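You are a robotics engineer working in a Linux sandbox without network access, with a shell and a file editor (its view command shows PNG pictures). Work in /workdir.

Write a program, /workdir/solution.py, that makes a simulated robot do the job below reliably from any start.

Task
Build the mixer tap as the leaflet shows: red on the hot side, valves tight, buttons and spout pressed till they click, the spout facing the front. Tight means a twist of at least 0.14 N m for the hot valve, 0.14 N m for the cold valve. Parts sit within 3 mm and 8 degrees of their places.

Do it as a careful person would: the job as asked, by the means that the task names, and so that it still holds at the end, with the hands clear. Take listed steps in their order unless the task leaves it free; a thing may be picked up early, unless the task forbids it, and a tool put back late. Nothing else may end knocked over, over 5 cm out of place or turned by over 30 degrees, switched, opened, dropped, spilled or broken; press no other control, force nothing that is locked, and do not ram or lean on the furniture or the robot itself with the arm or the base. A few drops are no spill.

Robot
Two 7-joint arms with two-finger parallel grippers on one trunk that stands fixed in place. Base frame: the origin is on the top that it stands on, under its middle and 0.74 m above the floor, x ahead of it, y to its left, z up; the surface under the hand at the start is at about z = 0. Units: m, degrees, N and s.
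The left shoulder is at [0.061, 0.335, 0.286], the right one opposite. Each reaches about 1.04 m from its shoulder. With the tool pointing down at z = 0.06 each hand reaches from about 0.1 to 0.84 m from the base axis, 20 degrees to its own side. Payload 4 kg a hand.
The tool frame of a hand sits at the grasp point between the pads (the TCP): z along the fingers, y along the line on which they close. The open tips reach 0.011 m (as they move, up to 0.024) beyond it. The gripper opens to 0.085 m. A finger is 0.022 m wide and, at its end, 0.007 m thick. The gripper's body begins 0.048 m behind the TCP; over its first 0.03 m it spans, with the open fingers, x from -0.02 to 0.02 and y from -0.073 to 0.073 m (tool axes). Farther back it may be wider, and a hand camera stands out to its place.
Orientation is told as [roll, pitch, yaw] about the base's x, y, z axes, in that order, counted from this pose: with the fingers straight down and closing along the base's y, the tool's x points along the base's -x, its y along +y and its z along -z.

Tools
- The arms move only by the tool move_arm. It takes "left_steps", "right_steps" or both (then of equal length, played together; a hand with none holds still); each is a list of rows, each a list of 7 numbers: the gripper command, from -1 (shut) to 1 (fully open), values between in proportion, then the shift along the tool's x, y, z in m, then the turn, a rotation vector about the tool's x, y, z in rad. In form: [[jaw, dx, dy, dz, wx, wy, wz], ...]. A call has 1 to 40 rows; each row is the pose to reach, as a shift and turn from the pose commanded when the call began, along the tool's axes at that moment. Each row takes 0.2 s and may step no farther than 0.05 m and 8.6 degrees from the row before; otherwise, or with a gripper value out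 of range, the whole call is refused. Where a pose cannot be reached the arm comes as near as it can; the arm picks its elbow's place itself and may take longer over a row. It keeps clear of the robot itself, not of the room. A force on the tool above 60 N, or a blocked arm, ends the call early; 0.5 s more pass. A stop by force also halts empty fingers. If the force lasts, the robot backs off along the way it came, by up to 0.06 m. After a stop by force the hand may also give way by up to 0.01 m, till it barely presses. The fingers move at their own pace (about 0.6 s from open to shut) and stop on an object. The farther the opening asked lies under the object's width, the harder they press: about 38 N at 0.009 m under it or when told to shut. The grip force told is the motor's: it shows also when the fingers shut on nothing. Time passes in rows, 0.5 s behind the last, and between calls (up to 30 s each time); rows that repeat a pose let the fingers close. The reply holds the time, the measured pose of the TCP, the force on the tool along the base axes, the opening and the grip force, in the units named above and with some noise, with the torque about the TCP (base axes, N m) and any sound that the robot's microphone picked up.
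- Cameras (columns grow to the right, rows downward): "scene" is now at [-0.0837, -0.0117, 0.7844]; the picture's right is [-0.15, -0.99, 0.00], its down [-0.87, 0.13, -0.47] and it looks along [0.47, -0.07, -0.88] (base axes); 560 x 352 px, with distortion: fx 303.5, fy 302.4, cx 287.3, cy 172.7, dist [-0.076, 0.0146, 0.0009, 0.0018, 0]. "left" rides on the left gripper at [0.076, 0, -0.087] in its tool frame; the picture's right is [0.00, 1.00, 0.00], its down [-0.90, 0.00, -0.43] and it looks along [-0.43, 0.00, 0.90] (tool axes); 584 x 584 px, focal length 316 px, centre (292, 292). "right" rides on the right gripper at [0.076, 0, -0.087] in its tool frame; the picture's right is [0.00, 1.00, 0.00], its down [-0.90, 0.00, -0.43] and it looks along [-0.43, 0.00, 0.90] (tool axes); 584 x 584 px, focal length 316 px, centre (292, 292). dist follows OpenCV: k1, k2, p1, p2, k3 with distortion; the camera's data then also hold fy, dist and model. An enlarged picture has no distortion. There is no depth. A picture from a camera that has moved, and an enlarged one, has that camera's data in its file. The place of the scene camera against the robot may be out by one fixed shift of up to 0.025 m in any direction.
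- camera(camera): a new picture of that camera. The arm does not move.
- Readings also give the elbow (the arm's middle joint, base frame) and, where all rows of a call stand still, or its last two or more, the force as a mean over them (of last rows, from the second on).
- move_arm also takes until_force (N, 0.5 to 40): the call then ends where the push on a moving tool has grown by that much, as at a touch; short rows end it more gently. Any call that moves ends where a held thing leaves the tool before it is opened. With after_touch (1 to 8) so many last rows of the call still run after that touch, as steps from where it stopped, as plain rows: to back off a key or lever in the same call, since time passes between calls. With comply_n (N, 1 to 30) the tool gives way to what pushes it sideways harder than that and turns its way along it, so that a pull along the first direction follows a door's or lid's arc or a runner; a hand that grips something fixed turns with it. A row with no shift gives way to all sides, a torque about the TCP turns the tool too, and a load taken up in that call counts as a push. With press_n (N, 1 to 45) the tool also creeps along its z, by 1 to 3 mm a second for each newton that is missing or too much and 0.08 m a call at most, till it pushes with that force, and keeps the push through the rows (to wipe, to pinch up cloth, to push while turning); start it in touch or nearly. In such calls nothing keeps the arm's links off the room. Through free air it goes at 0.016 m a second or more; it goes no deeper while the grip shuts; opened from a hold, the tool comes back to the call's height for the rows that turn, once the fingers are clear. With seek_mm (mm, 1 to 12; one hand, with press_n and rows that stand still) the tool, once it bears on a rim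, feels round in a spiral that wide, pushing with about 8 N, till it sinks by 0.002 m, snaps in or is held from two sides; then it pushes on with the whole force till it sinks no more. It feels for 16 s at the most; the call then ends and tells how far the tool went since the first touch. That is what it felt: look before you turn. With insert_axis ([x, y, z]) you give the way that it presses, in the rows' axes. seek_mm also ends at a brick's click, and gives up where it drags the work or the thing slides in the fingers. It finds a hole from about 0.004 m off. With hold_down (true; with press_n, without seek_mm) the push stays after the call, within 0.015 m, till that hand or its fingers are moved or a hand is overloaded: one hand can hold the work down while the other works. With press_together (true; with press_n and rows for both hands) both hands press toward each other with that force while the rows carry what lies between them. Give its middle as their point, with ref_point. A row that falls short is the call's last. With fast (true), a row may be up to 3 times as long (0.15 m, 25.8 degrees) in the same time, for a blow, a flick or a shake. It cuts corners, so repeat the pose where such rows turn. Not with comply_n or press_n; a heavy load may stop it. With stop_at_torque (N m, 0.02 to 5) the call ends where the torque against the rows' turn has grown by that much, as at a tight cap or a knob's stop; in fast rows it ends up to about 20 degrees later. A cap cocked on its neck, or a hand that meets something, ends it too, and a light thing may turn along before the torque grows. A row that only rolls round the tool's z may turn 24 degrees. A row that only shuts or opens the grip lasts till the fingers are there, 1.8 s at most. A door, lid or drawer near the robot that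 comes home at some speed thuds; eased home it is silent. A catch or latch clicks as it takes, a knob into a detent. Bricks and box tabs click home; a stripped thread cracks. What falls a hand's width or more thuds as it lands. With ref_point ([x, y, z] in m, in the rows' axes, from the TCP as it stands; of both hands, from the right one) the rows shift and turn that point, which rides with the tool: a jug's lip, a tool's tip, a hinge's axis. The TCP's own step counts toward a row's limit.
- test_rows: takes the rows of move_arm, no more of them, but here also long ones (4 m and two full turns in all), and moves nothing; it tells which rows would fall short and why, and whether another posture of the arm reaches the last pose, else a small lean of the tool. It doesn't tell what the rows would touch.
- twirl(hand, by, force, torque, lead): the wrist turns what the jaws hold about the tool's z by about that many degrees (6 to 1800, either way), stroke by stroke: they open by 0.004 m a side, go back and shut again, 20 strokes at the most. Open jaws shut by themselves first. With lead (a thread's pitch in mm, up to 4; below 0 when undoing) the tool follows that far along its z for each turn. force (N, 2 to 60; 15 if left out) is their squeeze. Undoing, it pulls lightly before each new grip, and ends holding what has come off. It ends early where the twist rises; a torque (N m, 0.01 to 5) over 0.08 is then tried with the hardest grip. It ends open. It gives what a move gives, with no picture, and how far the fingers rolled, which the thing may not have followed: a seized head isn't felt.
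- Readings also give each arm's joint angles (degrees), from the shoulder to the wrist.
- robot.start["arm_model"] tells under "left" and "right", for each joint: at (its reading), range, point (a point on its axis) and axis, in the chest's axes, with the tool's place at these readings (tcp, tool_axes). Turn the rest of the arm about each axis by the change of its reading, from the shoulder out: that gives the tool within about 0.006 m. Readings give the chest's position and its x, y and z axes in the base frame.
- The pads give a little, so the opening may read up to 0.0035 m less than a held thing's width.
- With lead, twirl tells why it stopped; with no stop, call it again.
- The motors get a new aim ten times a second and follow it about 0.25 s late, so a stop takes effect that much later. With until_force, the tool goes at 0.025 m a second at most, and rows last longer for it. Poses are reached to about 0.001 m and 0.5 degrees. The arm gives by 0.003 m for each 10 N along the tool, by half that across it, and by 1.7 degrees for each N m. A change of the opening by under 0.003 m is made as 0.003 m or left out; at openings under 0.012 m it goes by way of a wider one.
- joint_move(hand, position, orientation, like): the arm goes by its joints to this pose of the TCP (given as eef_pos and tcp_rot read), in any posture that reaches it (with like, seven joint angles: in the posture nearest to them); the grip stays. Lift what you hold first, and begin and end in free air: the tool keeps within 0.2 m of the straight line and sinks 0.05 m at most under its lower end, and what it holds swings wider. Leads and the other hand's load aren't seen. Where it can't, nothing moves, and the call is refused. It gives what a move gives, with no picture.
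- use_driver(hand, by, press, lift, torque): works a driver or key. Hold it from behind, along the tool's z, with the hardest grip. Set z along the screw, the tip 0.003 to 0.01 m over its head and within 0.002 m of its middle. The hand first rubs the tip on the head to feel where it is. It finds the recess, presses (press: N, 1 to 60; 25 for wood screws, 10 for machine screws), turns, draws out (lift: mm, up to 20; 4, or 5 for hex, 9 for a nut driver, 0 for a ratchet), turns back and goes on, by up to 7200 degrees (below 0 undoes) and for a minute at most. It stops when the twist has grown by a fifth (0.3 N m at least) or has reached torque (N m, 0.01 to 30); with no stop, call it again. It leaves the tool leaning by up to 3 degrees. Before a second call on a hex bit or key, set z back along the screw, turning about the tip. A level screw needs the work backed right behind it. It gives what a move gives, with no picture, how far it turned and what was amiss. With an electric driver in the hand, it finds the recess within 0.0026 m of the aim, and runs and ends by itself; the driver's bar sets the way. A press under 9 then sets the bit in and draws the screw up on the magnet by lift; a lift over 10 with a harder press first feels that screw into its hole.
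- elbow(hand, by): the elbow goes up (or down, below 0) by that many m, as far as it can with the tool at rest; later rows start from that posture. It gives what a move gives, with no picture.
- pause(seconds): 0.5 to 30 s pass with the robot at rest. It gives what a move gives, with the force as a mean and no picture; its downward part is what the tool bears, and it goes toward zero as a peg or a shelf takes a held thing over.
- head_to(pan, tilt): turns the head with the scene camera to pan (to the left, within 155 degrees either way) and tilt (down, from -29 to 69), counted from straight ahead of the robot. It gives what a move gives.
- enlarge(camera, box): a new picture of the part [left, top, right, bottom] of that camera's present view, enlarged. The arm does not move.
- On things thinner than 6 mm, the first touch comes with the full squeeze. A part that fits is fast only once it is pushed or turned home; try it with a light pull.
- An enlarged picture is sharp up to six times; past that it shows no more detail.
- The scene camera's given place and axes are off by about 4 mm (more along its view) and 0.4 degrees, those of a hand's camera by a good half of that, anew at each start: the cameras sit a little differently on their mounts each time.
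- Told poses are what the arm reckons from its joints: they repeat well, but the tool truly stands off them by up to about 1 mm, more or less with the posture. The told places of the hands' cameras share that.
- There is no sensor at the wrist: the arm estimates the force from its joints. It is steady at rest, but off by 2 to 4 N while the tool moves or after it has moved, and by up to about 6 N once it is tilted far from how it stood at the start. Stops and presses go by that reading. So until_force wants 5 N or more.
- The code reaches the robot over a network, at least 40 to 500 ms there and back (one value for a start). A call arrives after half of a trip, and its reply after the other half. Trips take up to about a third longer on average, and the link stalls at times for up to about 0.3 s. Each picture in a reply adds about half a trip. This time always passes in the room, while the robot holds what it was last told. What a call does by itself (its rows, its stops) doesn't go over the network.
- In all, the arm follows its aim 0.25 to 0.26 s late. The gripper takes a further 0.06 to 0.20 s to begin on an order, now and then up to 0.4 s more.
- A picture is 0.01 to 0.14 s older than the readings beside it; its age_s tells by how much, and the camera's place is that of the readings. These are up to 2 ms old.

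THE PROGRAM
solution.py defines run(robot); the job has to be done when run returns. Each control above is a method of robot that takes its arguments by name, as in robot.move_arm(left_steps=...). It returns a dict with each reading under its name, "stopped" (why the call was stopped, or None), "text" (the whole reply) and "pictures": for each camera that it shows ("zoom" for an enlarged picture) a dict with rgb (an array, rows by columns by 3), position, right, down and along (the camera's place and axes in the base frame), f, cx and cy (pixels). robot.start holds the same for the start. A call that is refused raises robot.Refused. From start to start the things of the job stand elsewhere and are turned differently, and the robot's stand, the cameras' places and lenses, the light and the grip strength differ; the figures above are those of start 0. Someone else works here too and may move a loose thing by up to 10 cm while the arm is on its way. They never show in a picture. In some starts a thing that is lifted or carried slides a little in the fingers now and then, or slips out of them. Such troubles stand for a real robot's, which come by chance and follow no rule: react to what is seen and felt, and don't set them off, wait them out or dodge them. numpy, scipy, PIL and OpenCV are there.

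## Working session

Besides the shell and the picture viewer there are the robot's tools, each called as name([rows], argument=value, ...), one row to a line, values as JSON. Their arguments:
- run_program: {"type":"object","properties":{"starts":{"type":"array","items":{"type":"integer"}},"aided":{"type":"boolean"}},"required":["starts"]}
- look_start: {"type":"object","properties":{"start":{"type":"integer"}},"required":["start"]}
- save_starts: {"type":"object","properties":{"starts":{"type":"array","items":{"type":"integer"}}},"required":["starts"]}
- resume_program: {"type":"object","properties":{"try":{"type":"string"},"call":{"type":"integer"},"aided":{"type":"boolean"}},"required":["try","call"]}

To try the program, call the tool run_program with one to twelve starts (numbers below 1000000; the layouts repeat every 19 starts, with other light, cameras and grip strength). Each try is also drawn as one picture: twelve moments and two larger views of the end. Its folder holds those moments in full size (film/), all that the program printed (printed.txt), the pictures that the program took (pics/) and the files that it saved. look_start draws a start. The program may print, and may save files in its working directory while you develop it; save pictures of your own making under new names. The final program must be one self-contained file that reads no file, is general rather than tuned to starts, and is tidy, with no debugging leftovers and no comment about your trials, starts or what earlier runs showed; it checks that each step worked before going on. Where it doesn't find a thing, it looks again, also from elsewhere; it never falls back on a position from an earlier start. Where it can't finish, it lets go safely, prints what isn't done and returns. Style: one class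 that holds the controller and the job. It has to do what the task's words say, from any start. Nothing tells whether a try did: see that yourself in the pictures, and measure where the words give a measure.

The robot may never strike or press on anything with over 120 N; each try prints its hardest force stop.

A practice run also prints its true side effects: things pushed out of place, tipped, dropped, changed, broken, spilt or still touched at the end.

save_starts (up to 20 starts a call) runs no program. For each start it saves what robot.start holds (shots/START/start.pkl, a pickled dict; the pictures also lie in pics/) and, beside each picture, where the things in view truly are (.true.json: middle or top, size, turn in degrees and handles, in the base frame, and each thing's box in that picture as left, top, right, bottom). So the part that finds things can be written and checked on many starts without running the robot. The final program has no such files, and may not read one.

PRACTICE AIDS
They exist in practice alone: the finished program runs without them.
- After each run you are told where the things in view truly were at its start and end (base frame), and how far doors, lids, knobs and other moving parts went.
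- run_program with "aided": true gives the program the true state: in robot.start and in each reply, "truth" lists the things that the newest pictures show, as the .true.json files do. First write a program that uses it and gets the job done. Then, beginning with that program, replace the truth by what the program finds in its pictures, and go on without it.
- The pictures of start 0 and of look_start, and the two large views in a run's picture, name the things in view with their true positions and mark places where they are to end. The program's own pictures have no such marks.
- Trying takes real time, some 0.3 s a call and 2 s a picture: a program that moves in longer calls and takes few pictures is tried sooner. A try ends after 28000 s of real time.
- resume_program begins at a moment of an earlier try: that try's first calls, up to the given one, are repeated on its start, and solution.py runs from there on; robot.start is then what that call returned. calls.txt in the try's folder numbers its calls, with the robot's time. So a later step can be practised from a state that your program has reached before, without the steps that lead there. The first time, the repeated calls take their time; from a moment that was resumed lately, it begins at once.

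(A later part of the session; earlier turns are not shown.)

```bash
cd /workdir; wc -l src/*; cat src/p1.py; cat dev/mk.sh
```

```text
  201 src/p1.py
  327 src/p2.py
  269 src/p3.py
  369 src/p4.py
  625 src/p5.py
 1791 total
"""Builds the mixer tap that the leaflet shows.

Parts are found by fitting their drawn edges to the pictures, taken with a grasp that is planned
for wherever they lie, and put home by sight and touch. Each one is looked at again before the
next step begins.

Poses are 4 x 4 matrices. Lengths are in m and angles in degrees; the drawings of parts are in mm.
A RuntimeError stands for a setback from which a step may start over.
"""
from contextlib import suppress
from itertools import product
from types import SimpleNamespace as Record

import cv2
import numpy as np
from numpy.linalg import inv, norm
from scipy import ndimage
from scipy.spatial.transform import Rotation


# ---------------------------------------------------------------------------------- geometry

def unit(v):
    return v / (norm(v, axis=-1, keepdims=True) + 1e-12)


def shift(x=0.0, y=0.0, z=0.0):
    pose = np.eye(4)
    pose[:3, 3] = x, y, z
    return pose


def turn(axis, degrees):
    """The rotation, or the array of rotations, about the axis 'x', 'y' or 'z'."""
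    angle = np.radians(degrees)
    i, j = {'x': (1, 2), 'y': (2, 0), 'z': (0, 1)}[axis]
    pose = np.zeros(np.shape(angle) + (4, 4)) + np.eye(4)
    pose[..., i, i] = pose[..., j, j] = np.cos(angle)
    pose[..., j, i], pose[..., i, j] = np.sin(angle), -np.sin(angle)
    return pose


CIRCLE = turn('z', np.arange(0, 360, 20))[:, :3, 0]


def as_pose(step):
    """The pose of a shift and a rotation vector (rad)."""
    pose = shift(*step[:3])
    pose[:3, :3] = cv2.Rodrigues(np.array(step[3:6], float))[0]
    return pose


def as_step(pose):
    return np.r_[pose[:3, 3], Rotation.from_matrix(pose[:3, :3]).as_rotvec()]


def apart(a, b):
    """The distance and the angle between two poses."""
    step = as_step(inv(a) @ b)
    return norm(step[:3]), np.degrees(norm(step[3:]))


def moved(pose, points):
    return np.atleast_2d(points) @ np.swapaxes(pose[..., :3, :3], -1, -2) + pose[..., None, :3, 3]


def tilt_of(pose):
    return np.degrees(np.arccos(np.clip(pose[..., 2, 2], -1, 1)))


def heading_of(pose):
    return np.degrees(np.arctan2(pose[..., 1, 0] - pose[..., 0, 1], pose[..., 0, 0] + pose[..., 1, 1]))


def wrapped(degrees, period=360):
    return (degrees + period / 2) % period - period / 2


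def cylinder_gaps(points, cylinders):
    """Distances from points to the nearest of some cylinders, each a row of end, end, radius."""
    middle, span = (cylinders[:, :3] + cylinders[:, 3:6]) / 2, cylinders[:, 3:6] - cylinders[:, :3]
    axis = unit(span)
    along = points @ axis.T - (middle * axis).sum(1)
    square = (points ** 2).sum(-1)[..., None] - 2 * points @ middle.T + (middle ** 2).sum(1)
    side = np.sqrt(np.maximum(square - along ** 2, 0)) - cylinders[:, 6]
    end = abs(along) - norm(span, axis=1) / 2
    outside = np.hypot(np.maximum(side, 0), np.maximum(end, 0))
    return (outside + np.minimum(np.maximum(side, end), 0)).min(-1, initial=1.0)


def moved_cylinders(pose, cylinders):
    return np.c_[moved(pose, cylinders[:, :3]), moved(pose, cylinders[:, 3:6]), cylinders[:, 6]]


# --------------------------------------------------------------------------------- the robot

HANDS = {'left': 1, 'right': -1}
DOWN = turn('y', 180)
SHOULDER, UPPER_ARM, FOREARM, WRIST_TO_TCP = np.array([0.06, 0.33, 0.285]), 0.4208, 0.3143, 0.3095
JOINT_LOW = np.array([-160, -115, -160, 20, -160, -108, -163])
JOINT_HIGH = np.array([160, 115, 160, 139, 160, 108, 163])
SWIVELS = np.array([0, -15, 15, -32, 32, -55, 55])
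FULLY_OPEN = 0.085
HAND_CAMERA = shift(0.0758, 0, -0.0866) @ turn('y', -25.51) @ turn('z', 90)
TRUNK = np.array([[0, 0, 0, -0.05, 0, 0.85, 0.07],
                  [0.06, 0.33, 0, 0.06, 0.33, 0.34, 0.06],
                  [0.06, -0.33, 0, 0.06, -0.33, 0.34, 0.06]])


def mirrored(hand, pose):
    """The right arm is the mirror image of the left one."""
    mirror = np.diag([1.0, HANDS[hand], 1.0, 1.0])
    return mirror @ pose @ mirror


def links(hand, joints):
    """The poses of shoulder, elbow, wrist and tool at these joint angles."""
    j = np.moveaxis(joints, -1, 0)
    shoulder = shift(*SHOULDER) @ turn('z', -j[0]) @ turn('y', j[1]) @ turn('z', j[2])
    elbow = shoulder @ shift(z=UPPER_ARM) @ turn('y', j[3])
    wrist = elbow @ shift(z=FOREARM) @ turn('z', j[4]) @ turn('y', j[5]) @ turn('z', j[6] + 180)
    return [mirrored(hand, link) for link in (shoulder, elbow, wrist, wrist @ shift(z=WRIST_TO_TCP))]


def zyz_angles(pose):
    return np.stack([np.degrees(np.arctan2(pose[..., 1, 2], pose[..., 0, 2])), tilt_of(pose),
                     np.degrees(np.arctan2(pose[..., 2, 1], -pose[..., 2, 0]))], -1)


def postures(hand, tools):
    """For each tool pose, the joint angles of several postures and their strain (inf: no reach)."""
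    tools = mirrored(hand, tools)[:, None]
    x, y, z = np.moveaxis(tools[..., :3, 3] - WRIST_TO_TCP * tools[..., :3, 2] - SHOULDER, -1, 0)
    cosine = (x * x + y * y + z * z - UPPER_ARM ** 2 - FOREARM ** 2) / (2 * UPPER_ARM * FOREARM)
    bend = np.arccos(np.clip(cosine, -1, 1))
    lead = np.arctan2(FOREARM * np.sin(bend), UPPER_ARM + FOREARM * np.cos(bend))
    upper = (turn('z', np.degrees(np.arctan2(y, x))) @ turn('y', np.degrees(np.arctan2(np.hypot(x, y), z)))
             @ turn('z', SWIVELS) @ turn('y', -np.degrees(lead)))
    bend = np.degrees(bend) + 0 * SWIVELS
    shoulder = zyz_angles(upper)
    shoulder = np.where(abs(shoulder[..., 2:]) > 90, shoulder * [1, -1, 1] + [180, 0, 180], shoulder)
    wrist = zyz_angles(np.swapaxes(upper @ turn('y', bend), -1, -2) @ tools) - [0, 0, 180]
    joints = np.concatenate([shoulder * [-1, 1, 1], bend[..., None], wrist], -1)
    joints = wrapped(np.concatenate([joints, joints * [1, 1, 1, 1, 1, -1, 1] + [0, 0, 0, 0, 180, 0, 180]], 1))
    room = np.minimum(joints - JOINT_LOW, JOINT_HIGH - joints)
    strain = (0.4 * abs(np.tile(SWIVELS, 2)) + np.maximum([20, 20, 20, 5, 50, 15, 20] - room, 0).sum(-1)
              + 2 * np.maximum(18 - abs(joints[..., 5]), 0))
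    return joints, np.where(room.min(-1) > 0, strain, np.inf)


def arm_spheres(hand, joints):
    """Spheres (centres, radii) round the upper arm and the forearm."""
    shoulder, elbow = links(hand, joints)[:2]
    marks = np.outer([0.5, 0.75, 1], [0, 0, 1])
    return np.concatenate([moved(shoulder, marks * UPPER_ARM), moved(elbow, marks * FOREARM)], -2), 0.075


def arm_cylinders(hand, joints):
    """Cylinders round the upper arm, the forearm and the hand."""
    ends = [link[:3, 3] for link in links(hand, joints)]
    return np.array([np.r_[a + 0.05 * unit(a - b), b + 0.03 * unit(b - a), radius]
                     for a, b, radius in zip(ends, ends[1:], (0.06, 0.06, 0.095))])


def tip_reach(opening):
    """How far the fingertips stand beyond the TCP."""
    return 0.011 + (np.sqrt(0.057 ** 2 - (opening / 2 - 0.0049) ** 2) - 0.0428) * 13 / 14


def hand_spheres(opening, fingers=True):
    """Spheres (centres, radii) that make up the hand, in the tool frame."""
    half, tip = 500 * opening, 1000 * tip_reach(opening)
    balls = [(0, 0, -z, 50) for z in (180, 220, 265, 310)] + [(0, 0, -105, 43), (0, 0, -140, 45)]
    balls += [(0, y, -68, 21) for y in (-22, 0, 22)] + [(55, y, -145, 27) for y in (-25, 0, 25)]
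    balls += [(78, 0, -95, 24), (48, 0, -110, 24), (-40, 0, -90, 22)]
    for x, side in product((-7, 7), (-1, 1)):
        balls += [(x, side * (48 + half / 4), -62, 16), (x, side * (34 + half * 0.6), -44, 13),
                  (x, side * (half + 16), tip - 50, 12)]
    if fingers:
        for x, side in product((-1, 0, 1), (-1, 1)):
            balls += [(11 * x, side * (half + y), tip, 0) for y in (0, 7)]
            balls += [((11 - r) * x, side * (half + r), tip - back, r)
                      for back, r in ((4, 3.5), (11, 4), (19, 5), (28, 6.5), (38, 8.5))]
    balls = np.array(balls) / 1000
    return balls[:, :3], balls[:, 3]


def behind_fingers(points, opening):
    """Which of these points, in the hand camera's frame, the fingers hide."""
    half, tip = opening / 2, tip_reach(opening)
    eye = HAND_CAMERA[:3, 3]
    rays = points @ HAND_CAMERA[:3, :3].T + 1e-9
    rays[:, 1] = abs(rays[:, 1])
    hidden = np.zeros(len(points), bool)
    for low, high in (((-0.012, half - 0.0005, tip - 0.04), (0.012, half + 0.011, tip + 0.001)),
                      ((-0.021, half - 0.004, -0.07), (0.021, half + 0.035, tip - 0.036)),
                      ((-0.021, -0.001, -0.1), (0.021, 0.075, -0.046))):
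        a, b = (low - eye) / rays, (high - eye) / rays
        hidden |= np.minimum(a, b).max(1) < np.minimum(np.maximum(a, b).min(1), 1.02)
    return hidden

#!/bin/bash
# mk.sh [tail]: builds solution.py, with an optional development tail
cd /workdir; cat src/p1.py src/p2.py src/p3.py src/p4.py src/p5.py > dev/full.py
if [ -n "$1" ]; then cat dev/full.py "$@" > solution.py; else cp dev/full.py solution.py; fi
python3 -m py_compile solution.py
```

```bash
cd /workdir; cat src/p4.py
```

```text
# ----------------------------------------------------------------------------------- the job

TOUCH = 7            # N of push that count as a touch
TIGHT = 0.3          # N m: well over the twist asked for, as the wrist feels it only roughly
THREAD_PITCH = 1.5   # mm
GAPS = (0.009, 0.004)  # by how much the fingers open wider than a part, with room and without
HOVER = 0.14         # the height at which a part waits over its place
NUDGE = 0.04         # how far a part is pushed where there is no room to grasp it
CONVINCING = 0.42    # support from which a part counts as seen
CLEAR = 0.05         # evidence from which a part counts as found, rather than as a faint lead
TRIES = 14           # how often a step is taken up before the job is left undone


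class TapBuilder:
    """Drives the two arms and the cameras, and builds the tap with them."""

    def __init__(self, robot):
        self.robot = robot
        self.readings = robot.start
        self.lenses = robot.start['pictures']
        self.mounts = {camera: HERE for camera in ('scene', *HANDS)}
        self.drift = {hand: np.zeros(3) for hand in HANDS}
        self.jaws = {hand: FULLY_OPEN for hand in HANDS}
        self.parked = set()
        self.rest_joints = {}
        self.trail = []
        self.hand = 'left'
        self.stand_off = 0
        self.held = None
        self.slipped = None
        self.clicked = False
        self.bench = None
        self.bench_for = {}
        self.leaflet = None
        self.hot_side = None
        self.parts = []
        self.false_leads = []
        self.lost_track = True

    # ---- controls and readings

    def call(self, control, **arguments):
        reply = getattr(self.robot, control)(**arguments)
        self.readings = {**self.readings, **reply}
        sounds = [line for line in reply['text'].splitlines() if line.startswith('heard')]
        self.clicked |= any('snap' in sound or 'click' in sound for sound in sounds)
        if self.held and ('left the tool' in (reply['stopped'] or '') or self.opening() < 0.003):
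            self.held.part.pose = self.tool() @ self.held.in_hand
            self.slipped, self.held, self.lost_track = self.held.part, None, True
            raise RuntimeError('it slipped out of the fingers')
        return reply

    def tool(self, hand=None):
        """A hand's pose, reckoned so that it agrees with the told place of its camera."""
        hand = hand or self.hand
        pose = shift(*self.readings[hand + '_eef_pos'] + self.drift[hand])
        pose[:3, :3] = Rotation.from_euler('xyz', self.readings[hand + '_tcp_rot'], degrees=True).as_matrix()
        return pose @ DOWN

    def joints(self, hand=None):
        return np.array(self.readings[(hand or self.hand) + '_joint angles'], float)

    def opening(self, hand=None):
        return self.readings[(hand or self.hand) + '_opening']

    def play(self, steps, wider=0, **options):
        """Moves the working hand through these shifts and turns. Tells why it stopped, if it did."""
        jaws = np.clip(2 * (np.full(len(steps), self.jaws[self.hand]) + wider) / FULLY_OPEN - 1, -1, 1)
        self.parked.discard(self.hand)
        return self.call('move_arm', **{self.hand + '_steps': np.c_[jaws, steps].tolist()}, **options)['stopped']

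    def set_jaws(self, opening):
        if abs(opening - self.jaws[self.hand]) > 0.001:
            self.jaws[self.hand] = opening
            self.play(np.zeros((1, 6)))

    def close_on(self, width):
        """Shuts the fingers by small steps, as a blow would tilt a part. Tells whether they hold this width."""
        openings = [*np.arange(self.jaws[self.hand] - 0.0031, max(width - 0.011, 0.012), -0.0031), 0]
        self.jaws[self.hand] = 0.0
        self.play(np.zeros((len(openings), 6)), np.array(openings))
        return abs(self.opening() - width) < 0.005

    def slide(self, goal, stride=0.03, rest=0, **options):
        """Moves the tool straight to a pose. Tells why it stopped, if it did."""
        way = as_step(inv(self.tool()) @ goal)
        count = int(min(max(norm(way[:3]) / stride, np.degrees(norm(way[3:])) / 7) + 1, 38))
        stopped = self.play([way * min(k / count, 1) for k in range(1, count + rest + 1)], **options)
        if not options and (stopped or apart(self.tool(), goal)[0] > 0.012):
            raise RuntimeError(f'the arm did not get there ({stopped})')
        return stopped

    def feel(self, goal, force=TOUCH):
        """Creeps to a pose, or as far as a touch. Tells whether it touched."""
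        return bool(self.slide(goal, 0.003, until_force=force))

    def creep_up(self, goal, backward, distances):
        """Creeps toward a pose by stages, each of which takes out the error of the last. Tells whether it touched."""
        return any(self.feel(shift(*distance * np.array(backward)) @ goal) for distance in distances)

    # ---- keeping clear of things

    def floor(self, points):
        """The height of what lies under these points: table, board or tap body."""
        local = moved(inv(self.bench), points)[..., None, :2]
        return ((abs(local - BLOCKS[:, :2]) < BLOCKS[:, 2:4]).all(-1) * BLOCKS[:, 4]).max(-1)

    def things(self, without=None):
        """Cylinders round the posts of the bench and round the parts."""
        return np.concatenate([moved_cylinders(self.bench, POSTS)]
                              + [solids_of(part) for part in self.parts if part is not without])

    def clearance(self, hand, centres, radii, without=None):
        """The least gap between a group of spheres (the last axis of groups) and anything around."""
        other = 'left' if hand == 'right' else 'right'
        posture = self.joints(other) if hand == self.hand else self.rest_joints[other]
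        cylinders = np.r_[TRUNK, arm_cylinders(other, posture)]
        gaps = np.minimum(centres[..., 2], SURE_WIDTH - abs(centres[..., 1]))
        if self.bench is not None:
            cylinders = np.r_[cylinders, self.things(without)]
            x, y, z = np.moveaxis(moved(inv(self.bench @ self.leaflet), centres), -1, 0)
            leaflet = np.max([z * np.cos(LEAFLET_SLOPE) - (x + 0.008) * np.sin(LEAFLET_SLOPE), z - LEAFLET_TOP,
                              abs(y) - LEAFLET_WIDTH / 2 - 0.02], 0)
            x, y, z = np.moveaxis(moved(inv(self.bench), centres), -1, 0)
            gaps = np.min([z, SIDE_WALL - 0.01 - abs(y), BACK_WALL - 0.01 - x, leaflet] + [
                np.maximum(np.maximum(abs(x - bx) - dx, abs(y - by) - dy), z - top) for bx, by, dx, dy, top in BLOCKS], 0)
        points = centres.reshape(-1, 3)
        ends = cylinders[:, :6].reshape(-1, 2, 3)
        near = ((ends.min(1) < points.max(0) + 0.18) & (ends.max(1) > points.min(0) - 0.18)).all(1)
        return (np.minimum(gaps, cylinder_gaps(centres, cylinders[near])) - radii).min(-1)

    def headroom(self, part, pose):
        """How far a part has to rise from this pose to be clear above its neighbours."""
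        hull, things = moved(pose, part.kind.shape.hull), self.things(part)
        near = norm(things[:, None, 3:5] - hull[:, :2], axis=2).min(1) < 0.05 + things[:, 6]
        return max(np.max(things[near][:, [2, 5]], initial=0) - hull[:, 2].min() + 0.02, 0.04)

    def workable(self, hand, stations, without=None, least=0.0001):
        """Which of several courses the hand can follow, each through (tool poses, opening) stations.

        Gives the indices of these courses, and for each its joint angles at the first station and
        their strain, posture by posture.
        """
        index = np.flatnonzero(stations[0][0][:, 2, 2] < 0.1)
        for tools, opening in stations[::-1]:
            if len(index):
                centres, radii = hand_spheres(opening)
                index = index[self.clearance(hand, moved(tools[index], centres), radii, without) > least]
        if not len(index):
            return index, np.zeros((0, 7)), np.zeros(0)
        joints, strain = map(np.array, zip(*(postures(hand, tools[index]) for tools, _ in stations)))
        strain = np.where(abs(joints - joints[0])[..., 4:].max((0, -1)) < 75, strain.max(0), np.inf)
        course, posture = np.nonzero(np.isfinite(strain))
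        if len(course):
            free = self.clearance(hand, *arm_spheres(hand, joints[:, course, posture][[0, -1]])).min(0) > 0
            course, posture = course[free], posture[free]
        return index[course], joints[0, course, posture], strain[course, posture]

    def margin_on(self, route):
        """By how much a route through these joint angles keeps more clearance than it needs."""
        path = np.concatenate([np.linspace(a, b, int(abs(b - a).max() / 3) + 2) for a, b in zip(route, route[1:])])
        tools = links(self.hand, path)[3]
        tools[:, :3, 3] += np.linspace(self.tool()[:3, 3] - tools[0, :3, 3], 0, len(path))
        centres, radii = hand_spheres(self.opening())
        if self.held:
            load = moved(self.held.in_hand, self.held.part.kind.shape.hull)
            centres, radii = np.r_[centres, load], np.r_[radii, np.full(len(load), 0.003)]
        return min(gaps.min() - min(0.015, gaps[0] - 0.003, gaps[-1] - 0.003) for gaps in (
            self.clearance(self.hand, moved(tools, centres), radii, self.held and self.held.part),
            self.clearance(self.hand, *arm_spheres(self.hand, path)) + 0.015))

    def routes_to(self, goal):
        """Routes from the present joint angles to others: straight, raised at the ends, or with the arm swung up."""
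        def nearest(tool, joints):
            options, strain = (a[0] for a in postures(self.hand, tool[None]))
            cost = abs(options - joints).max(1) + 0.2 * strain
            return [options[cost.argmin()]] if np.isfinite(cost.min()) else []

        def raised(joints, rise):
            return nearest(shift(z=rise) @ links(self.hand, joints)[3], joints) if rise else []

        start = self.joints()
        for first, last in sorted(product((0, 0.05, 0.1, 0.18), repeat=2), key=lambda r: sum(r) + 0.1 * all(r)):
            yield [start, *raised(start, first), *raised(goal, last), goal]
        for swing, rise in product((15, 30, 45), (0, 0.08)):
            first, last = [start, *raised(start, rise)], [*raised(goal, rise), goal]
            yield [*first, first[-1] - swing * np.eye(7)[1], last[0] - swing * np.eye(7)[1], *last]
        yield [start, *raised(start, 0.1), *nearest(self.rest_pose(), goal), *raised(goal, 0.1), goal]

    def travel(self, tools, joints, costs):
        """Takes the working hand through free air to the handiest of some poses, each with its posture and cost.

        Gives the index of that pose.
        """
        for i in np.argsort(abs(joints - self.joints()).max(1) + costs)[:16]:
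            distance, angle = apart(self.tool(), tools[i])
            if distance < 0.02 and angle < 15 and abs(joints[i] - self.joints()).max() < 30:
                self.slide(tools[i], rest=1)
                return i
            route = next((route for route in self.routes_to(joints[i]) if self.margin_on(route) >= 0), None)
            if route and all(map(self.swing, route[:-2], route[1:])) and self.swing(*route[-2:], tools[i]):
                self.trail += route[:-1]
                return i
        raise RuntimeError('there is no free way for the arm')

    def swing(self, start, end, tool=None):
        """Moves the arm from some joint angles to others, or exactly to their tool pose. Tells whether it got there.

        A sweep that strays far from the straight line, or that is refused, is made in halves.
        """
        path, sweep = links(self.hand, np.linspace(start, end, 13))[3], abs(end - start).max()
        strays = path[:, :3, 3] - np.linspace(*path[[0, -1], :3, 3], len(path))
        if sweep < 110 and norm(strays, axis=1).max() < 0.17 and path[:, 2, 3].min() > min(path[[0, -1], 2, 3]) - 0.04:
            pose = path[-1] if tool is None else tool
            orientation = Rotation.from_matrix((pose @ DOWN)[:3, :3]).as_euler('xyz', degrees=True)
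            self.parked.discard(self.hand)
            with suppress(self.robot.Refused):
                reply = self.call('joint_move', hand=self.hand, position=(pose[:3, 3] - self.drift[self.hand]).tolist(),
                                  orientation=orientation.tolist(), like=end.tolist())
                if reply['stopped']:
                    raise RuntimeError(reply['stopped'])
                return True
        halfway = (start + end) / 2
        return sweep > 20 and self.swing(start, halfway) and self.swing(halfway, end, tool)

    def reach(self, tools, costs=0):
        """Travels to the handiest of these tool poses."""
        index, joints, strain = self.workable(self.hand, [(tools, self.opening())], self.held and self.held.part)
        if not len(index):
            raise RuntimeError('that is out of reach')
        self.travel(tools[index], joints, strain + (np.zeros(len(tools)) + costs)[index])

    def rest_pose(self):
        side = HANDS[self.hand]
        return shift(0.38, 0.36 * side, 0.36) @ turn('z', 90 * side) @ DOWN

    def park(self, *hands):
        """Takes these hands out of the way. An arm that finds no way there first goes back the way it came."""
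        for self.hand in sorted(set(hands) - self.parked, key=lambda hand: hand != self.hand):
            while self.hand not in self.parked:
                try:
                    self.reach(self.rest_pose()[None])
                    self.parked.add(self.hand)
                except RuntimeError:
                    if not self.trail or not self.swing(self.joints(), self.trail.pop()):
                        raise
            self.rest_joints[self.hand], self.trail = self.joints(), []

    def work_with(self, hand):
        self.park(*set(HANDS) - {hand})
        self.hand = hand
        self.bench = self.bench_for.get(hand, self.bench)

    def hand_near(self, point):
        return 'left' if point[1] > self.bench[1, 3] / 2 else 'right'

    # ---- looking

    def enlarged(self, camera, box):
        picture = self.call('enlarge', camera=camera, box=[int(edge) for edge in box])['pictures']['zoom']
        told = np.eye(4)
        told[:3] = np.c_[picture['right'], picture['down'], picture['along'], picture['position']]
        if camera in HANDS:
            self.drift[camera] += (told - self.tool(camera) @ HAND_CAMERA)[:3, 3]
        return make_view(picture['rgb'], picture['f'], (picture['cx'], picture['cy']), told @ self.mounts[camera],
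                         self.opening(camera) if camera in HANDS else None)

    def overview(self):
        return self.enlarged('scene', (0, 0, *self.lenses['scene']['rgb'].shape[1::-1]))

    def scene_view(self, points):
        """A sharp view from the head of all that lies between these points."""
        corners, size = project(self.overview(), points), np.array(self.lenses['scene']['rgb'].shape[1::-1])
        tile = size // 4
        first = np.clip(corners.min(0), 0, size - tile)
        last = np.clip(corners.max(0) - tile, first, size - tile)
        counts = np.ceil((last - first) / (tile - 12)).astype(int) + 1
        return stitched([self.enlarged('scene', (x, y, x + tile[0], y + tile[1]))
                         for x, y in product(*(np.linspace(*span).astype(int) for span in zip(first, last, counts)))])

    def box_round(self, point, radius):
        """The box in the working hand's picture round a point, or None if it is not well in view."""
        lens = self.lenses[self.hand]
        view = make_view(None, lens['f'], (lens['cx'], lens['cy']), self.tool() @ HAND_CAMERA)
        middle, size = project(view, point), min(lens['rgb'].shape[:2])
        half = int(np.clip(1.15 * radius * magnification(view, point), size / 12 + 1, size / 2))
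        if (abs(middle - size / 2) > 0.45 * size).any():
            return None
        middle = np.clip(middle, half, size - half).astype(int)
        return np.r_[middle - half, middle + half]

    def close_up(self, point, radius):
        box = self.box_round(point, radius)
        if box is None:
            raise RuntimeError('it is out of the picture')
        return self.enlarged(self.hand, box)

    def aim_at(self, point, radius, earlier=()):
        """Brings the hand camera to bear on a point, from another side than the earlier views."""
        ray = np.array([-0.22, 0, 0.975])
        tools, costs = [], []
        for yaw, pitch, roll, far in product(range(0, 360, 30), (-35, 0, 25), (-30, 0, 30), (0, 0.07)):
            tool = turn('z', yaw) @ turn('y', pitch) @ turn('x', roll) @ DOWN
            sight = tool[:3, :3] @ ray
            tool[:3, 3] = point - (0.14 + 1.4 * radius + far) * sight - tool[:3, :3] @ HAND_CAMERA[:3, 3]
            alike = max([sight @ unit(point - view.camera[:3, 3]) for view in earlier], default=0)
            tools.append(tool)
            costs.append(0.8 * (abs(pitch) + abs(roll)) + 400 * far + 2000 * max(alike - 0.87, 0))
        self.reach(np.array(tools), costs)
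        self.call('pause', seconds=0.5)

    # ---- finding the bench

    def find_bench(self):
        """Finds the board, the body and the leaflet roughly, with the scene camera."""
        self.mounts['scene'] = HERE
        self.park(*HANDS)
        self.call('head_to', pan=0, tilt=62)
        self.call('pause', seconds=0.5)
        view = self.overview()
        cell = 0.005
        grid = np.moveaxis(np.mgrid[-0.05:0.8:cell, -0.7:0.7:cell, 0.012:0.013][..., 0], 0, -1)
        wood = is_wood(sample(view.rgb, project(view, grid))).astype(float)
        inner, outer = (ndimage.uniform_filter(wood, (np.add(BOARD_SIZE, rim) / cell).astype(int)) for rim in (0, 0.06))
        x, y, _ = grid[np.unravel_index((outer - inner).argmax(), wood.shape)]
        guesses = shift(x, y) @ turn('z', np.arange(-20, 21, 2)) @ shift(-BOARD_MIDDLE)
        poses, scores = slide_over(BENCH, view, guesses, 0.04)
        pose, (seen,) = fit(BENCH, [view], poses[scores.argmax()], [0.02] * 3 + [0.003, 0.003, 0.03], (8, 5, 3, 2))
        if seen < 0.3:
            raise RuntimeError('the board is not to be seen')
        near = self.scene_view(moved(pose, 1.4 * BODY.hull))
        pose, _ = fit(BENCH, [view, near], pose, [0.002] * 3 + [0.003] * 3, FINE[:3])
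        self.bench, self.leaflet = shift(*pose[:2, 3]) @ turn('z', heading_of(pose)), leaflet_in(view, pose)
        return view, pose

    def calibrate(self, hand):
        """Finds how this hand's camera sits on its mount, and the body as this arm reckons it."""
        self.work_with(hand)
        side, views = HANDS[hand], []
        self.mounts[hand] = HERE
        for y, z, yaw in ((0.06, 0.25, 90), (0.05, 0.16, 15), (0.07, 0.16, 165), (0, 0.25, 165)):
            self.reach((self.bench @ shift(0, side * y, z) @ turn('z', side * yaw) @ DOWN)[None])
            self.call('pause', seconds=0.5)
            middle = moved(self.bench, np.array([0, side * 0.035, 0.065]))[0]
            views.append(self.close_up(middle, 0.075 if views else 0.12))
            if len(views) == 1:
                (pose,), _ = slide_over(BODY, cropped(views[0], middle, 0.16, 0.001), self.bench[None], 0.04)
                self.bench, _ = fit(BODY, views, pose, [0.005, 0.005, 1e-4, 1e-5, 1e-5, 0.01], (3, 2, 1))

        def seen_pose(x, view):
            return inv(view.camera @ as_pose(x)) @ self.bench @ as_pose(np.r_[x[6:9], 0, 0, x[9]])

        x = align(BODY, views, seen_pose, [0.003] * 3 + [0.005] * 3 + [0.004, 0.004, 0.0005, 0.01], (3, 2, 1.5, 1, 0.6, 0.4))
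        if min(support(BODY, view, seen_pose(x, view)) for view in views) < CONVINCING:
            raise RuntimeError('the tap body is not to be seen clearly')
        self.mounts[hand] = as_pose(x)
        self.bench = self.bench_for[hand] = self.bench @ as_pose(np.r_[x[6:9], 0, 0, x[9]])
        hues = [hue_at(view, moved(self.bench, DOTS[side])) for view in views]
        if any(hues):
            self.hot_side = side if hues.count('red') > hues.count('blue') else -side

    def get_bearings(self):
        view, bench_in_view = self.find_bench()
        for hand in ('right', 'left'):
            self.calibrate(hand)
        if self.hot_side is None:
            raise RuntimeError('the red and blue dots are not to be seen')
        self.mounts['scene'] = inv(view.camera) @ self.bench @ inv(bench_in_view) @ view.camera
```

```bash
cd /workdir; cat src/p5.py | head -330
```

```text
    # ---- finding the parts

    def sightings(self, kind, view, point, reach, lifts, aloft=False, most_tilt=180):
        """The likeliest poses of a part near a point of a view, with their scores.

        The part is tried at these lifts over the floor or, if aloft, over the point.
        """
        rests = kind.rests[tilt_of(kind.rests) <= most_tilt]
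        poses = shift(*point - self.bench[:3, 3]) @ self.bench @ rests @ shift(*-kind.shape.middle)
        hulls, ray = moved(poses, kind.shape.hull), view.camera[:3, 3] - point
        rises = np.add.outer(lifts, (self.floor(hulls) - hulls[..., 2]).max(1) * (not aloft))
        poses = np.tile(poses, (len(lifts), 1, 1))
        poses[:, :3, 3] += np.outer(rises, ray / max(ray[2], 0.3 * norm(ray)))
        near = cropped(view, point, kind.size + reach, kind.cell)
        poses, scores = slide_over(kind.shape, near, poses, reach, not aloft)
        return varied_best(poses, scores * (1 + favour(poses)), 4)

    def mere_fitting(self, kind, pose, view):
        """Whether a find is only an empty rest or seat. Their rims look much like parts, but lack their colour."""
        on_rest = norm((moved(self.bench, RESTS) - middle_of(kind, pose))[:, :2], axis=1).min() < 0.008
        buried = np.mean(cylinder_gaps(moved(inv(self.bench) @ pose, kind.shape.hull), POSTS) < -0.002) > 0.5
        colour_shows = kind.name != 'valve' or view.opening is not None
        return (kind.name == 'washer' or on_rest or buried) and colour_shows and not tint_of(kind, pose, view)

    def missing(self, kind):
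        return len(sides_of(kind)) - sum(part.kind is kind for part in self.parts)

    def leads_for(self, kind, view):
        """Parts of one kind that a view may show, each with the evidence for it."""
        spots, crowd = busy_spots(view, min(kind.size, 0.06))
        x, y, _ = moved(inv(self.bench @ self.leaflet), spots).T
        on_leaflet = (x > -0.005) & (abs(y) < LEAFLET_WIDTH / 2 + 0.03)
        x, y, _ = moved(inv(self.bench), spots).T
        on_robot = cylinder_gaps(spots, TRUNK) < 0
        crowd *= (abs(y) < SIDE_WALL) & (x > FRONT_EDGE) & (x < BACK_WALL) & ~on_leaflet & ~on_robot
        leads = [(*self.sightings(kind, view, spots[i], kind.size, (0.002,)), crowd[i])
                 for i in np.argsort(-crowd)[:int(0.4 / kind.size) + 2] if crowd[i]]
        for guesses, _, clutter in sorted(leads, key=lambda lead: -lead[1][0] - 0.2 * lead[2])[:7]:
            near = cropped(view, middle_of(kind, guesses[0]), kind.size + 0.01, kind.cell / 2)
            pose, seen = best_fit(kind, [near], guesses, 0.0005, 0.05, (1.6, 1.1, 0.8), self.floor)
            tried = any(lead.kind is kind and norm(middle_of(kind, lead.pose) - middle_of(kind, pose)) < 0.012
                        for lead in self.false_leads)
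            if not tried and not self.mere_fitting(kind, pose, near):
                yield make_part(kind, pose, tint_of(kind, pose, near), (seen + 0.15 * clutter - 0.26) * np.sqrt(kind.size))

    def search(self, view, *bars):
        """Adds the parts that a view shows to the known ones, in one round for each bar on the evidence."""
        blank_out(view, self.things()[len(POSTS):])
        for bar in bars:
            leads = [lead for kind in KINDS if self.missing(kind) for lead in self.leads_for(kind, view)]
            for part in sorted(leads, key=lambda lead: -lead.evidence):
                unclaimed = sample(view.rgb, project(view, moved(part.pose, part.kind.shape.hull)))[:, 3].mean()
                if part.evidence > bar and unclaimed > 0.5 and self.missing(part.kind):
                    self.parts.append(part)
                    blank_out(view, solids_of(part))

    def survey(self):
        """Finds all loose parts anew, with the scene camera."""
        self.park(*HANDS)
        corners = [(x, y, 0.02) for x in (-0.3, BACK_WALL) for y in (-SIDE_WALL, SIDE_WALL)]
        view = self.scene_view(moved(self.bench, np.array(corners)))
        self.parts = [part for part in self.parts if part.step]
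        blank_out(view, np.concatenate([moved_cylinders(self.bench, BOSS_POSTS), TRUNK[1:]]
                                       + [arm_cylinders(hand, self.joints(hand)) for hand in HANDS]))
        self.search(view, CLEAR, 0)
        self.lost_track = False

    def part_for(self, step):
        """The loose part that a step needs. Where the scene camera misses it or misleads, the hands look for it."""
        def candidates():
            return [part for part in self.parts
                    if part.kind is step.kind and not part.step and part.tint in (step.tint, None)]

        if self.lost_track or not candidates():
            self.survey()
            if step.tries % 3 == 0:
                self.parts = [part for part in self.parts
                              if part.kind is not step.kind or part.step or part.evidence > CLEAR]
        for x, y in product((0.05, -0.15, 0.22), (0.12, -0.12, 0.4, -0.4)):
            if not candidates():
                point = moved(self.bench, np.array([x, y, 0.02]))[0]
                self.work_with(self.hand_near(point))
                with suppress(RuntimeError):
                    self.aim_at(point, 0.12)
                    self.search(self.close_up(point, 0.17), CLEAR)
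        if not candidates():
            self.false_leads.clear()
            self.parts.append(make_part(step.kind, HERE))
            self.presume_seated(self.parts[-1], step)
            raise RuntimeError('it is nowhere to be seen')
        place = (self.bench @ step.place)[:3, 3]
        return min(candidates(), key=lambda part: norm(part.pose[:3, 3] - place) + (part.tint != step.tint))

    def pose_in(self, part, view, reach):
        """The pose of a part in a close view, within reach of where it was thought to be, and its support."""
        kind, step, middle = part.kind, part.step, middle_of(part.kind, part.pose)
        if step and step.captive:
            place = self.bench @ shift(z=-kind.travel * step.fast) @ step.place
            return captive_fit(step.captive, kind, view, place, heading_of(inv(place) @ part.pose))
        guesses, _ = self.sightings(kind, view, middle, reach, (0, 0.005, 0.01), part.pose[2, 3] > 0.04,
                                    50 if step else 180)
        if step:
            seated = self.bench @ step.place @ turn('z', np.arange(0, kind.period, 5))
            near = cropped(view, middle, kind.size + reach, kind.cell)
            guesses = [*guesses, seated[slide_over(kind.shape, near, seated, 0.003, False)[1].argmax()]]
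        return best_fit(kind, [view], [part.pose, *guesses], 0.004, 0.2, floor=None if step else self.floor)

    def locate(self, part):
        """Corrects the pose of a part with the hand camera, from where it is or else from elsewhere."""
        kind, step, tried = part.kind, part.step, []
        captive = step and step.captive
        reach = 0.012 if part.views or step else 0.03
        middle, radius = middle_of(kind, part.pose), kind.size + reach
        for look in range(3):
            if look:
                self.aim_at(middle, radius, tried)
            if self.box_round(middle, radius) is None:
                continue
            view = cropped(self.close_up(middle, radius), middle, radius, kind.cell / 3)
            tried.append(view)
            pose, seen = self.pose_in(part, view, reach)
            expected = captive or part.views and not look
            if seen < CONVINCING * (0.7 if expected else 1) or self.mere_fitting(kind, pose, view):
                continue
            views = [*part.views.get(self.hand, [])[-2:], view]
            if len(views) > 1 and not captive:
                common, common_seen = best_fit(kind, views, [part.pose, pose], 0.004, 0.2,
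                                               floor=None if step else self.floor)
                pose, views = (common, views) if common_seen > 0.75 * seen else (pose, [view])
            part.pose, part.tint, part.views[self.hand] = pose, tint_of(kind, pose, view) or part.tint, views
            return
        self.forget(part)
        raise RuntimeError('it is not where it was expected')

    def unseat(self, part):
        """Takes a part to be loose again, unless it has clicked in or is held by one that has."""
        step = part.step
        if step and not (step.fast and (step.captive or part.kind.fastening == 'snap')):
            step.part = part.step = None

    def forget(self, part):
        self.unseat(part)
        if not part.step:
            self.parts = [other for other in self.parts if other is not part]
            self.false_leads.append(part)
            self.lost_track = True

    def check_hold(self):
        """Looks at how the part lies in the fingers. Tells how far that is from what was thought.

        The spout is too large for the hand's picture, so the scene camera looks at it as well.
        """
        held, tool = self.held, self.tool()
        kind, before = held.part.kind, tool @ held.in_hand
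        middle, radius = middle_of(kind, before), kind.size + 0.015
        views = [self.close_up(middle, radius)]
        if kind.name == 'spout':
            views.append(self.scene_view(middle + radius * CIRCLE))
        slid = slid_poses(kind, before, tool @ shift(z=tip_reach(self.opening()) - 0.005))
        slid, _ = varied_best(*slide_over(kind.shape, cropped(views[-1], middle, radius, kind.cell), slid, 0.006, False), 4)
        views = [cropped(view, middle, radius, kind.cell / 3) for view in views]
        fits = [fit(kind.shape, views, tool @ held.as_taken, [0.0007, 0.0007, 0.002, 0.05, 0.05, 0.05])]
        fits += [fit(kind.shape, views, guess, [0.002, 0.002, 0.003, 0.07, 0.07, 0.1]) for guess in slid]
        pose, supports = max(fits, key=lambda result: np.mean(result[1]) + 0.07 * (result is fits[0]))
        held.in_sight = max(supports) > 0.8 * CONVINCING
        if held.in_sight:
            held.in_hand = inv(tool) @ pose
            held.part.tint = tint_of(kind, pose, views[0]) or held.part.tint
            if pose is not fits[0][0]:
                held.as_taken = held.in_hand
        return norm(moved(before, kind.shape.hull) - moved(tool @ held.in_hand, kind.shape.hull), axis=1).max()

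    def check_place(self, step):
        """Looks at the place for a step. Tells by what shift the tap is off, and takes that into account."""
        place = self.bench @ step.axis
        middle = moved(place, step.kind.place.middle)[0]
        if self.box_round(middle, 0.04) is None:
            return HERE
        view = cropped(self.close_up(middle, 0.04), middle, 0.04, 0.00025)
        if step.below and self.mere_fitting(step.below.kind, step.below.part.pose, view):
            self.put_back()
            step.below.done = False
            raise RuntimeError('the washer does not show on its seat')
        pose, (seen,) = fit(step.kind.place, [view], place, [0.002, 0.002, 0.0002, 1e-6, 1e-6, 1e-6])
        offset = shift(*(pose - place)[:2, 3]) if seen >= CONVINCING else HERE
        self.bench = self.bench_for[self.hand] = offset @ self.bench
        return offset

    # ---- taking and setting down

    def ways_to_put(self, hand, part, goals, in_hand, width, gap, least=0.0001):
        """The goals (in the bench frame) at which a hand can set a part down and leave it.

        Gives these goals and the tool's pose as it hovers over each, with joint angles and strain.
        """
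        goals = self.bench @ goals
        ends = goals @ inv(in_hand)
        hovers = ends.copy()
        hovers[:, :2, 3] -= 0.035 * ends[:, :2, 0]
        hovers[:, 2, 3] += HOVER - moved(goals, part.kind.shape.hull)[..., 2].min(1)
        stations = [(hovers, width), (ends @ shift(z=-part.kind.stand_off), width + gap), (ends, width + gap),
                    (ends, width)]
        index, joints, strain = self.workable(hand, stations, part, least)
        return goals[index], hovers[index], joints, strain

    def plan_grasp(self, part, pose, goals, holds, hurried=False):
        """The handiest grasp of a part at this pose with which it can be set down at one of the goals, or None."""
        spun = pose @ turn('z', np.arange(0, 360, part.kind.period))
        near, best = self.hand_near(pose[:3, 3]), None
        options = [(grip.cost + 60 * (hand != near) + 40 * GAPS.index(gap), grip, hand, gap)
                   for grip, hand, gap in product(holds, HANDS, GAPS)]
        for cost, grip, hand, gap in sorted(options, key=lambda option: option[0]):
            if best and (hurried or cost + 20 > best.cost):
                break
            grasps, opening = spun @ grip.tool, grip.width + gap
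            stations = [(grasps @ shift(z=-part.kind.stand_off), opening), (shift(z=0.05) @ grasps, grip.width),
                        (grasps @ shift(z=-0.015), opening), (grasps, opening), (grasps, grip.width)]
            index, joints, strain = self.workable(hand, stations, part)
            if not len(index):
                continue
            _, _, ends, end_strain = self.ways_to_put(hand, part, goals, inv(grip.tool), grip.width, GAPS[-1])
            if not len(ends):
                continue
            strain = strain + (0.3 * abs(joints[:, None] - ends).max(2) + end_strain).min(1)
            cost += (strain + 0.4 * abs(joints - self.joints(hand)).max(1)).min()
            if not best or cost < best.cost:
                best = Record(cost=cost, hand=hand, grip=grip, opening=opening, goals=goals,
                              grasps=grasps[index], joints=joints, strain=strain)
        return best

    def plan_for(self, part, goals, holds):
        """A grasp that leads to one of the goals, to a resting place from which one does, or at least to more room."""
        plan = self.plan_grasp(part, part.pose, goals, holds)
        if plan or part.step or not part.views:
            return plan
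        any_holds = holds + part.kind.rough_grips
        for tilt in part.kind.lays:
            places = self.resting_places(part, tilt)
            if self.plan_grasp(part, part.pose, places, any_holds, True):
                useful = [bool(self.plan_grasp(part, self.bench @ place, goals, holds, True)) for place in places]
                plan = self.plan_grasp(part, part.pose, places[useful], any_holds)
                if plan:
                    return plan
        return self.plan_grasp(part, part.pose, self.resting_places(part, tilt_of(part.pose)), any_holds)

    def take(self, part, goals, holds, tint=None):
        """Grasps a part so as to suit some goals, or else some resting places. Gives the ones it suits.

        One that does not stand upright is first seen from two sides by the hand that takes it.
        """
        kind = part.kind
        for _ in range(7):
            before = part.pose
            plan = self.plan_for(part, goals, holds) if part.views or tilt_of(before) < 10 else None
            if part.views and not plan:
                if not part.step:
                    self.nudge(part)
                break
            self.work_with(plan.hand if plan else self.hand_near(before[:3, 3]))
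            ready = plan and (tilt_of(before) < 10 or self.hand in part.views)
            if ready:
                self.set_jaws(plan.opening)
                grasp = plan.grasps[self.travel(plan.grasps @ shift(z=-kind.stand_off), plan.joints, 2 * plan.strain)]
            else:
                self.aim_at(middle_of(kind, before), kind.size + 0.015)
            self.locate(part)
            if tint and part.tint not in (tint, None):
                raise RuntimeError('that is the one of the other colour')
            if ready:
                grasp = followed(kind, before, part.pose) @ grasp
                distance, angle = apart(self.tool() @ shift(z=kind.stand_off), grasp)
                if distance < 0.0025 and angle < 4:
                    self.grasp(part, grasp, plan.grip)
                    return plan.goals
        part.views = {}
        raise RuntimeError('there is no way to grasp it')

    def nudge(self, part):
        """Pushes or drags a part that cannot be grasped toward more room, with the tips of the shut fingers."""
        hull, foot = moved(part.pose, part.kind.shape.hull), middle_of(part.kind, part.pose)
        foot[2] = max(hull[:, 2].min(), *self.floor(foot)) + 0.004
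        strokes = []
        for heading, way in zip(range(0, 360, 20), CIRCLE):
            gaps = self.clearance(self.hand, hull + np.outer([0, 0.01, 0.02, NUDGE], way)[:, None] + [0, 0, 0.002], 0, part)
            room = self.clearance(self.hand, foot + NUDGE * way + [[0, 0, 0.05]], 0, part)
            if gaps.min() > min(gaps[0], 0) - 0.001:
                strokes += [(shift(*foot + lead * way) @ turn('z', heading + yaw) @ turn(axis, lean) @ DOWN
                             @ shift(z=-tip_reach(0)), shift(*(NUDGE - min(lead, 0) / 2) * way),
                             abs(lean) + 60 * (lead >= 0) + 3000 * max(lead, 0) - 8000 * room)
                            for lead, yaw, (axis, lean) in product(
                                (((hull - foot) @ way).min() - 0.016, 0, 0.008), range(0, 360, 90),
                                (('x', 0), ('x', -25), ('x', 25), ('y', -25), ('y', 25)))]
        if not strokes:
            return
        starts, ways, costs = map(np.array, zip(*strokes))
        rise = shift(z=hull[:, 2].max() - foot[2] + 0.03)
        index, joints, strain = self.workable(self.hand, [(rise @ starts, 0), (starts, 0), (ways @ starts, 0)], part)
        self.lost_track = True
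        self.set_jaws(0)
        best = index[self.travel(rise @ starts[index], joints, strain + costs[index])]
        self.feel(starts[best])
        self.feel(ways[best] @ self.tool(), 2 * TOUCH)
        self.slide(rise @ self.tool())

    def grasp(self, part, pose, grip):
        part.views, self.stand_off = {}, part.kind.stand_off
        if self.creep_up(pose, -pose[:3, 2], (0.016, 0.006, 0)):
            if apart(self.tool(), pose)[0] > 0.003:
                self.lost_track = True
                raise RuntimeError('the fingers met something')
            self.slide(shift(z=0.0008) @ self.tool())
        if not self.close_on(grip.width):
            self.set_jaws(grip.width + GAPS[0])
            raise RuntimeError('the fingers did not close on it')
        self.clicked &= bool(part.step)
        in_hand = inv(self.tool()) @ part.pose
        self.held = Record(part=part, in_hand=in_hand, as_taken=in_hand, in_sight=False, gap=GAPS[-1],
                           taken_at=self.tool(), setbacks=0)

    def lift(self):
        start, part = self.tool(), self.held.part
        rise = self.headroom(part, start @ self.held.in_hand)
        if self.feel(shift(z=0.015) @ start, 12):
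            self.let_go()
            self.forget(part)
            raise RuntimeError('it does not come up freely')
        self.slide(shift(z=rise) @ start, 0.02, rest=2)
        self.check_hold()
```

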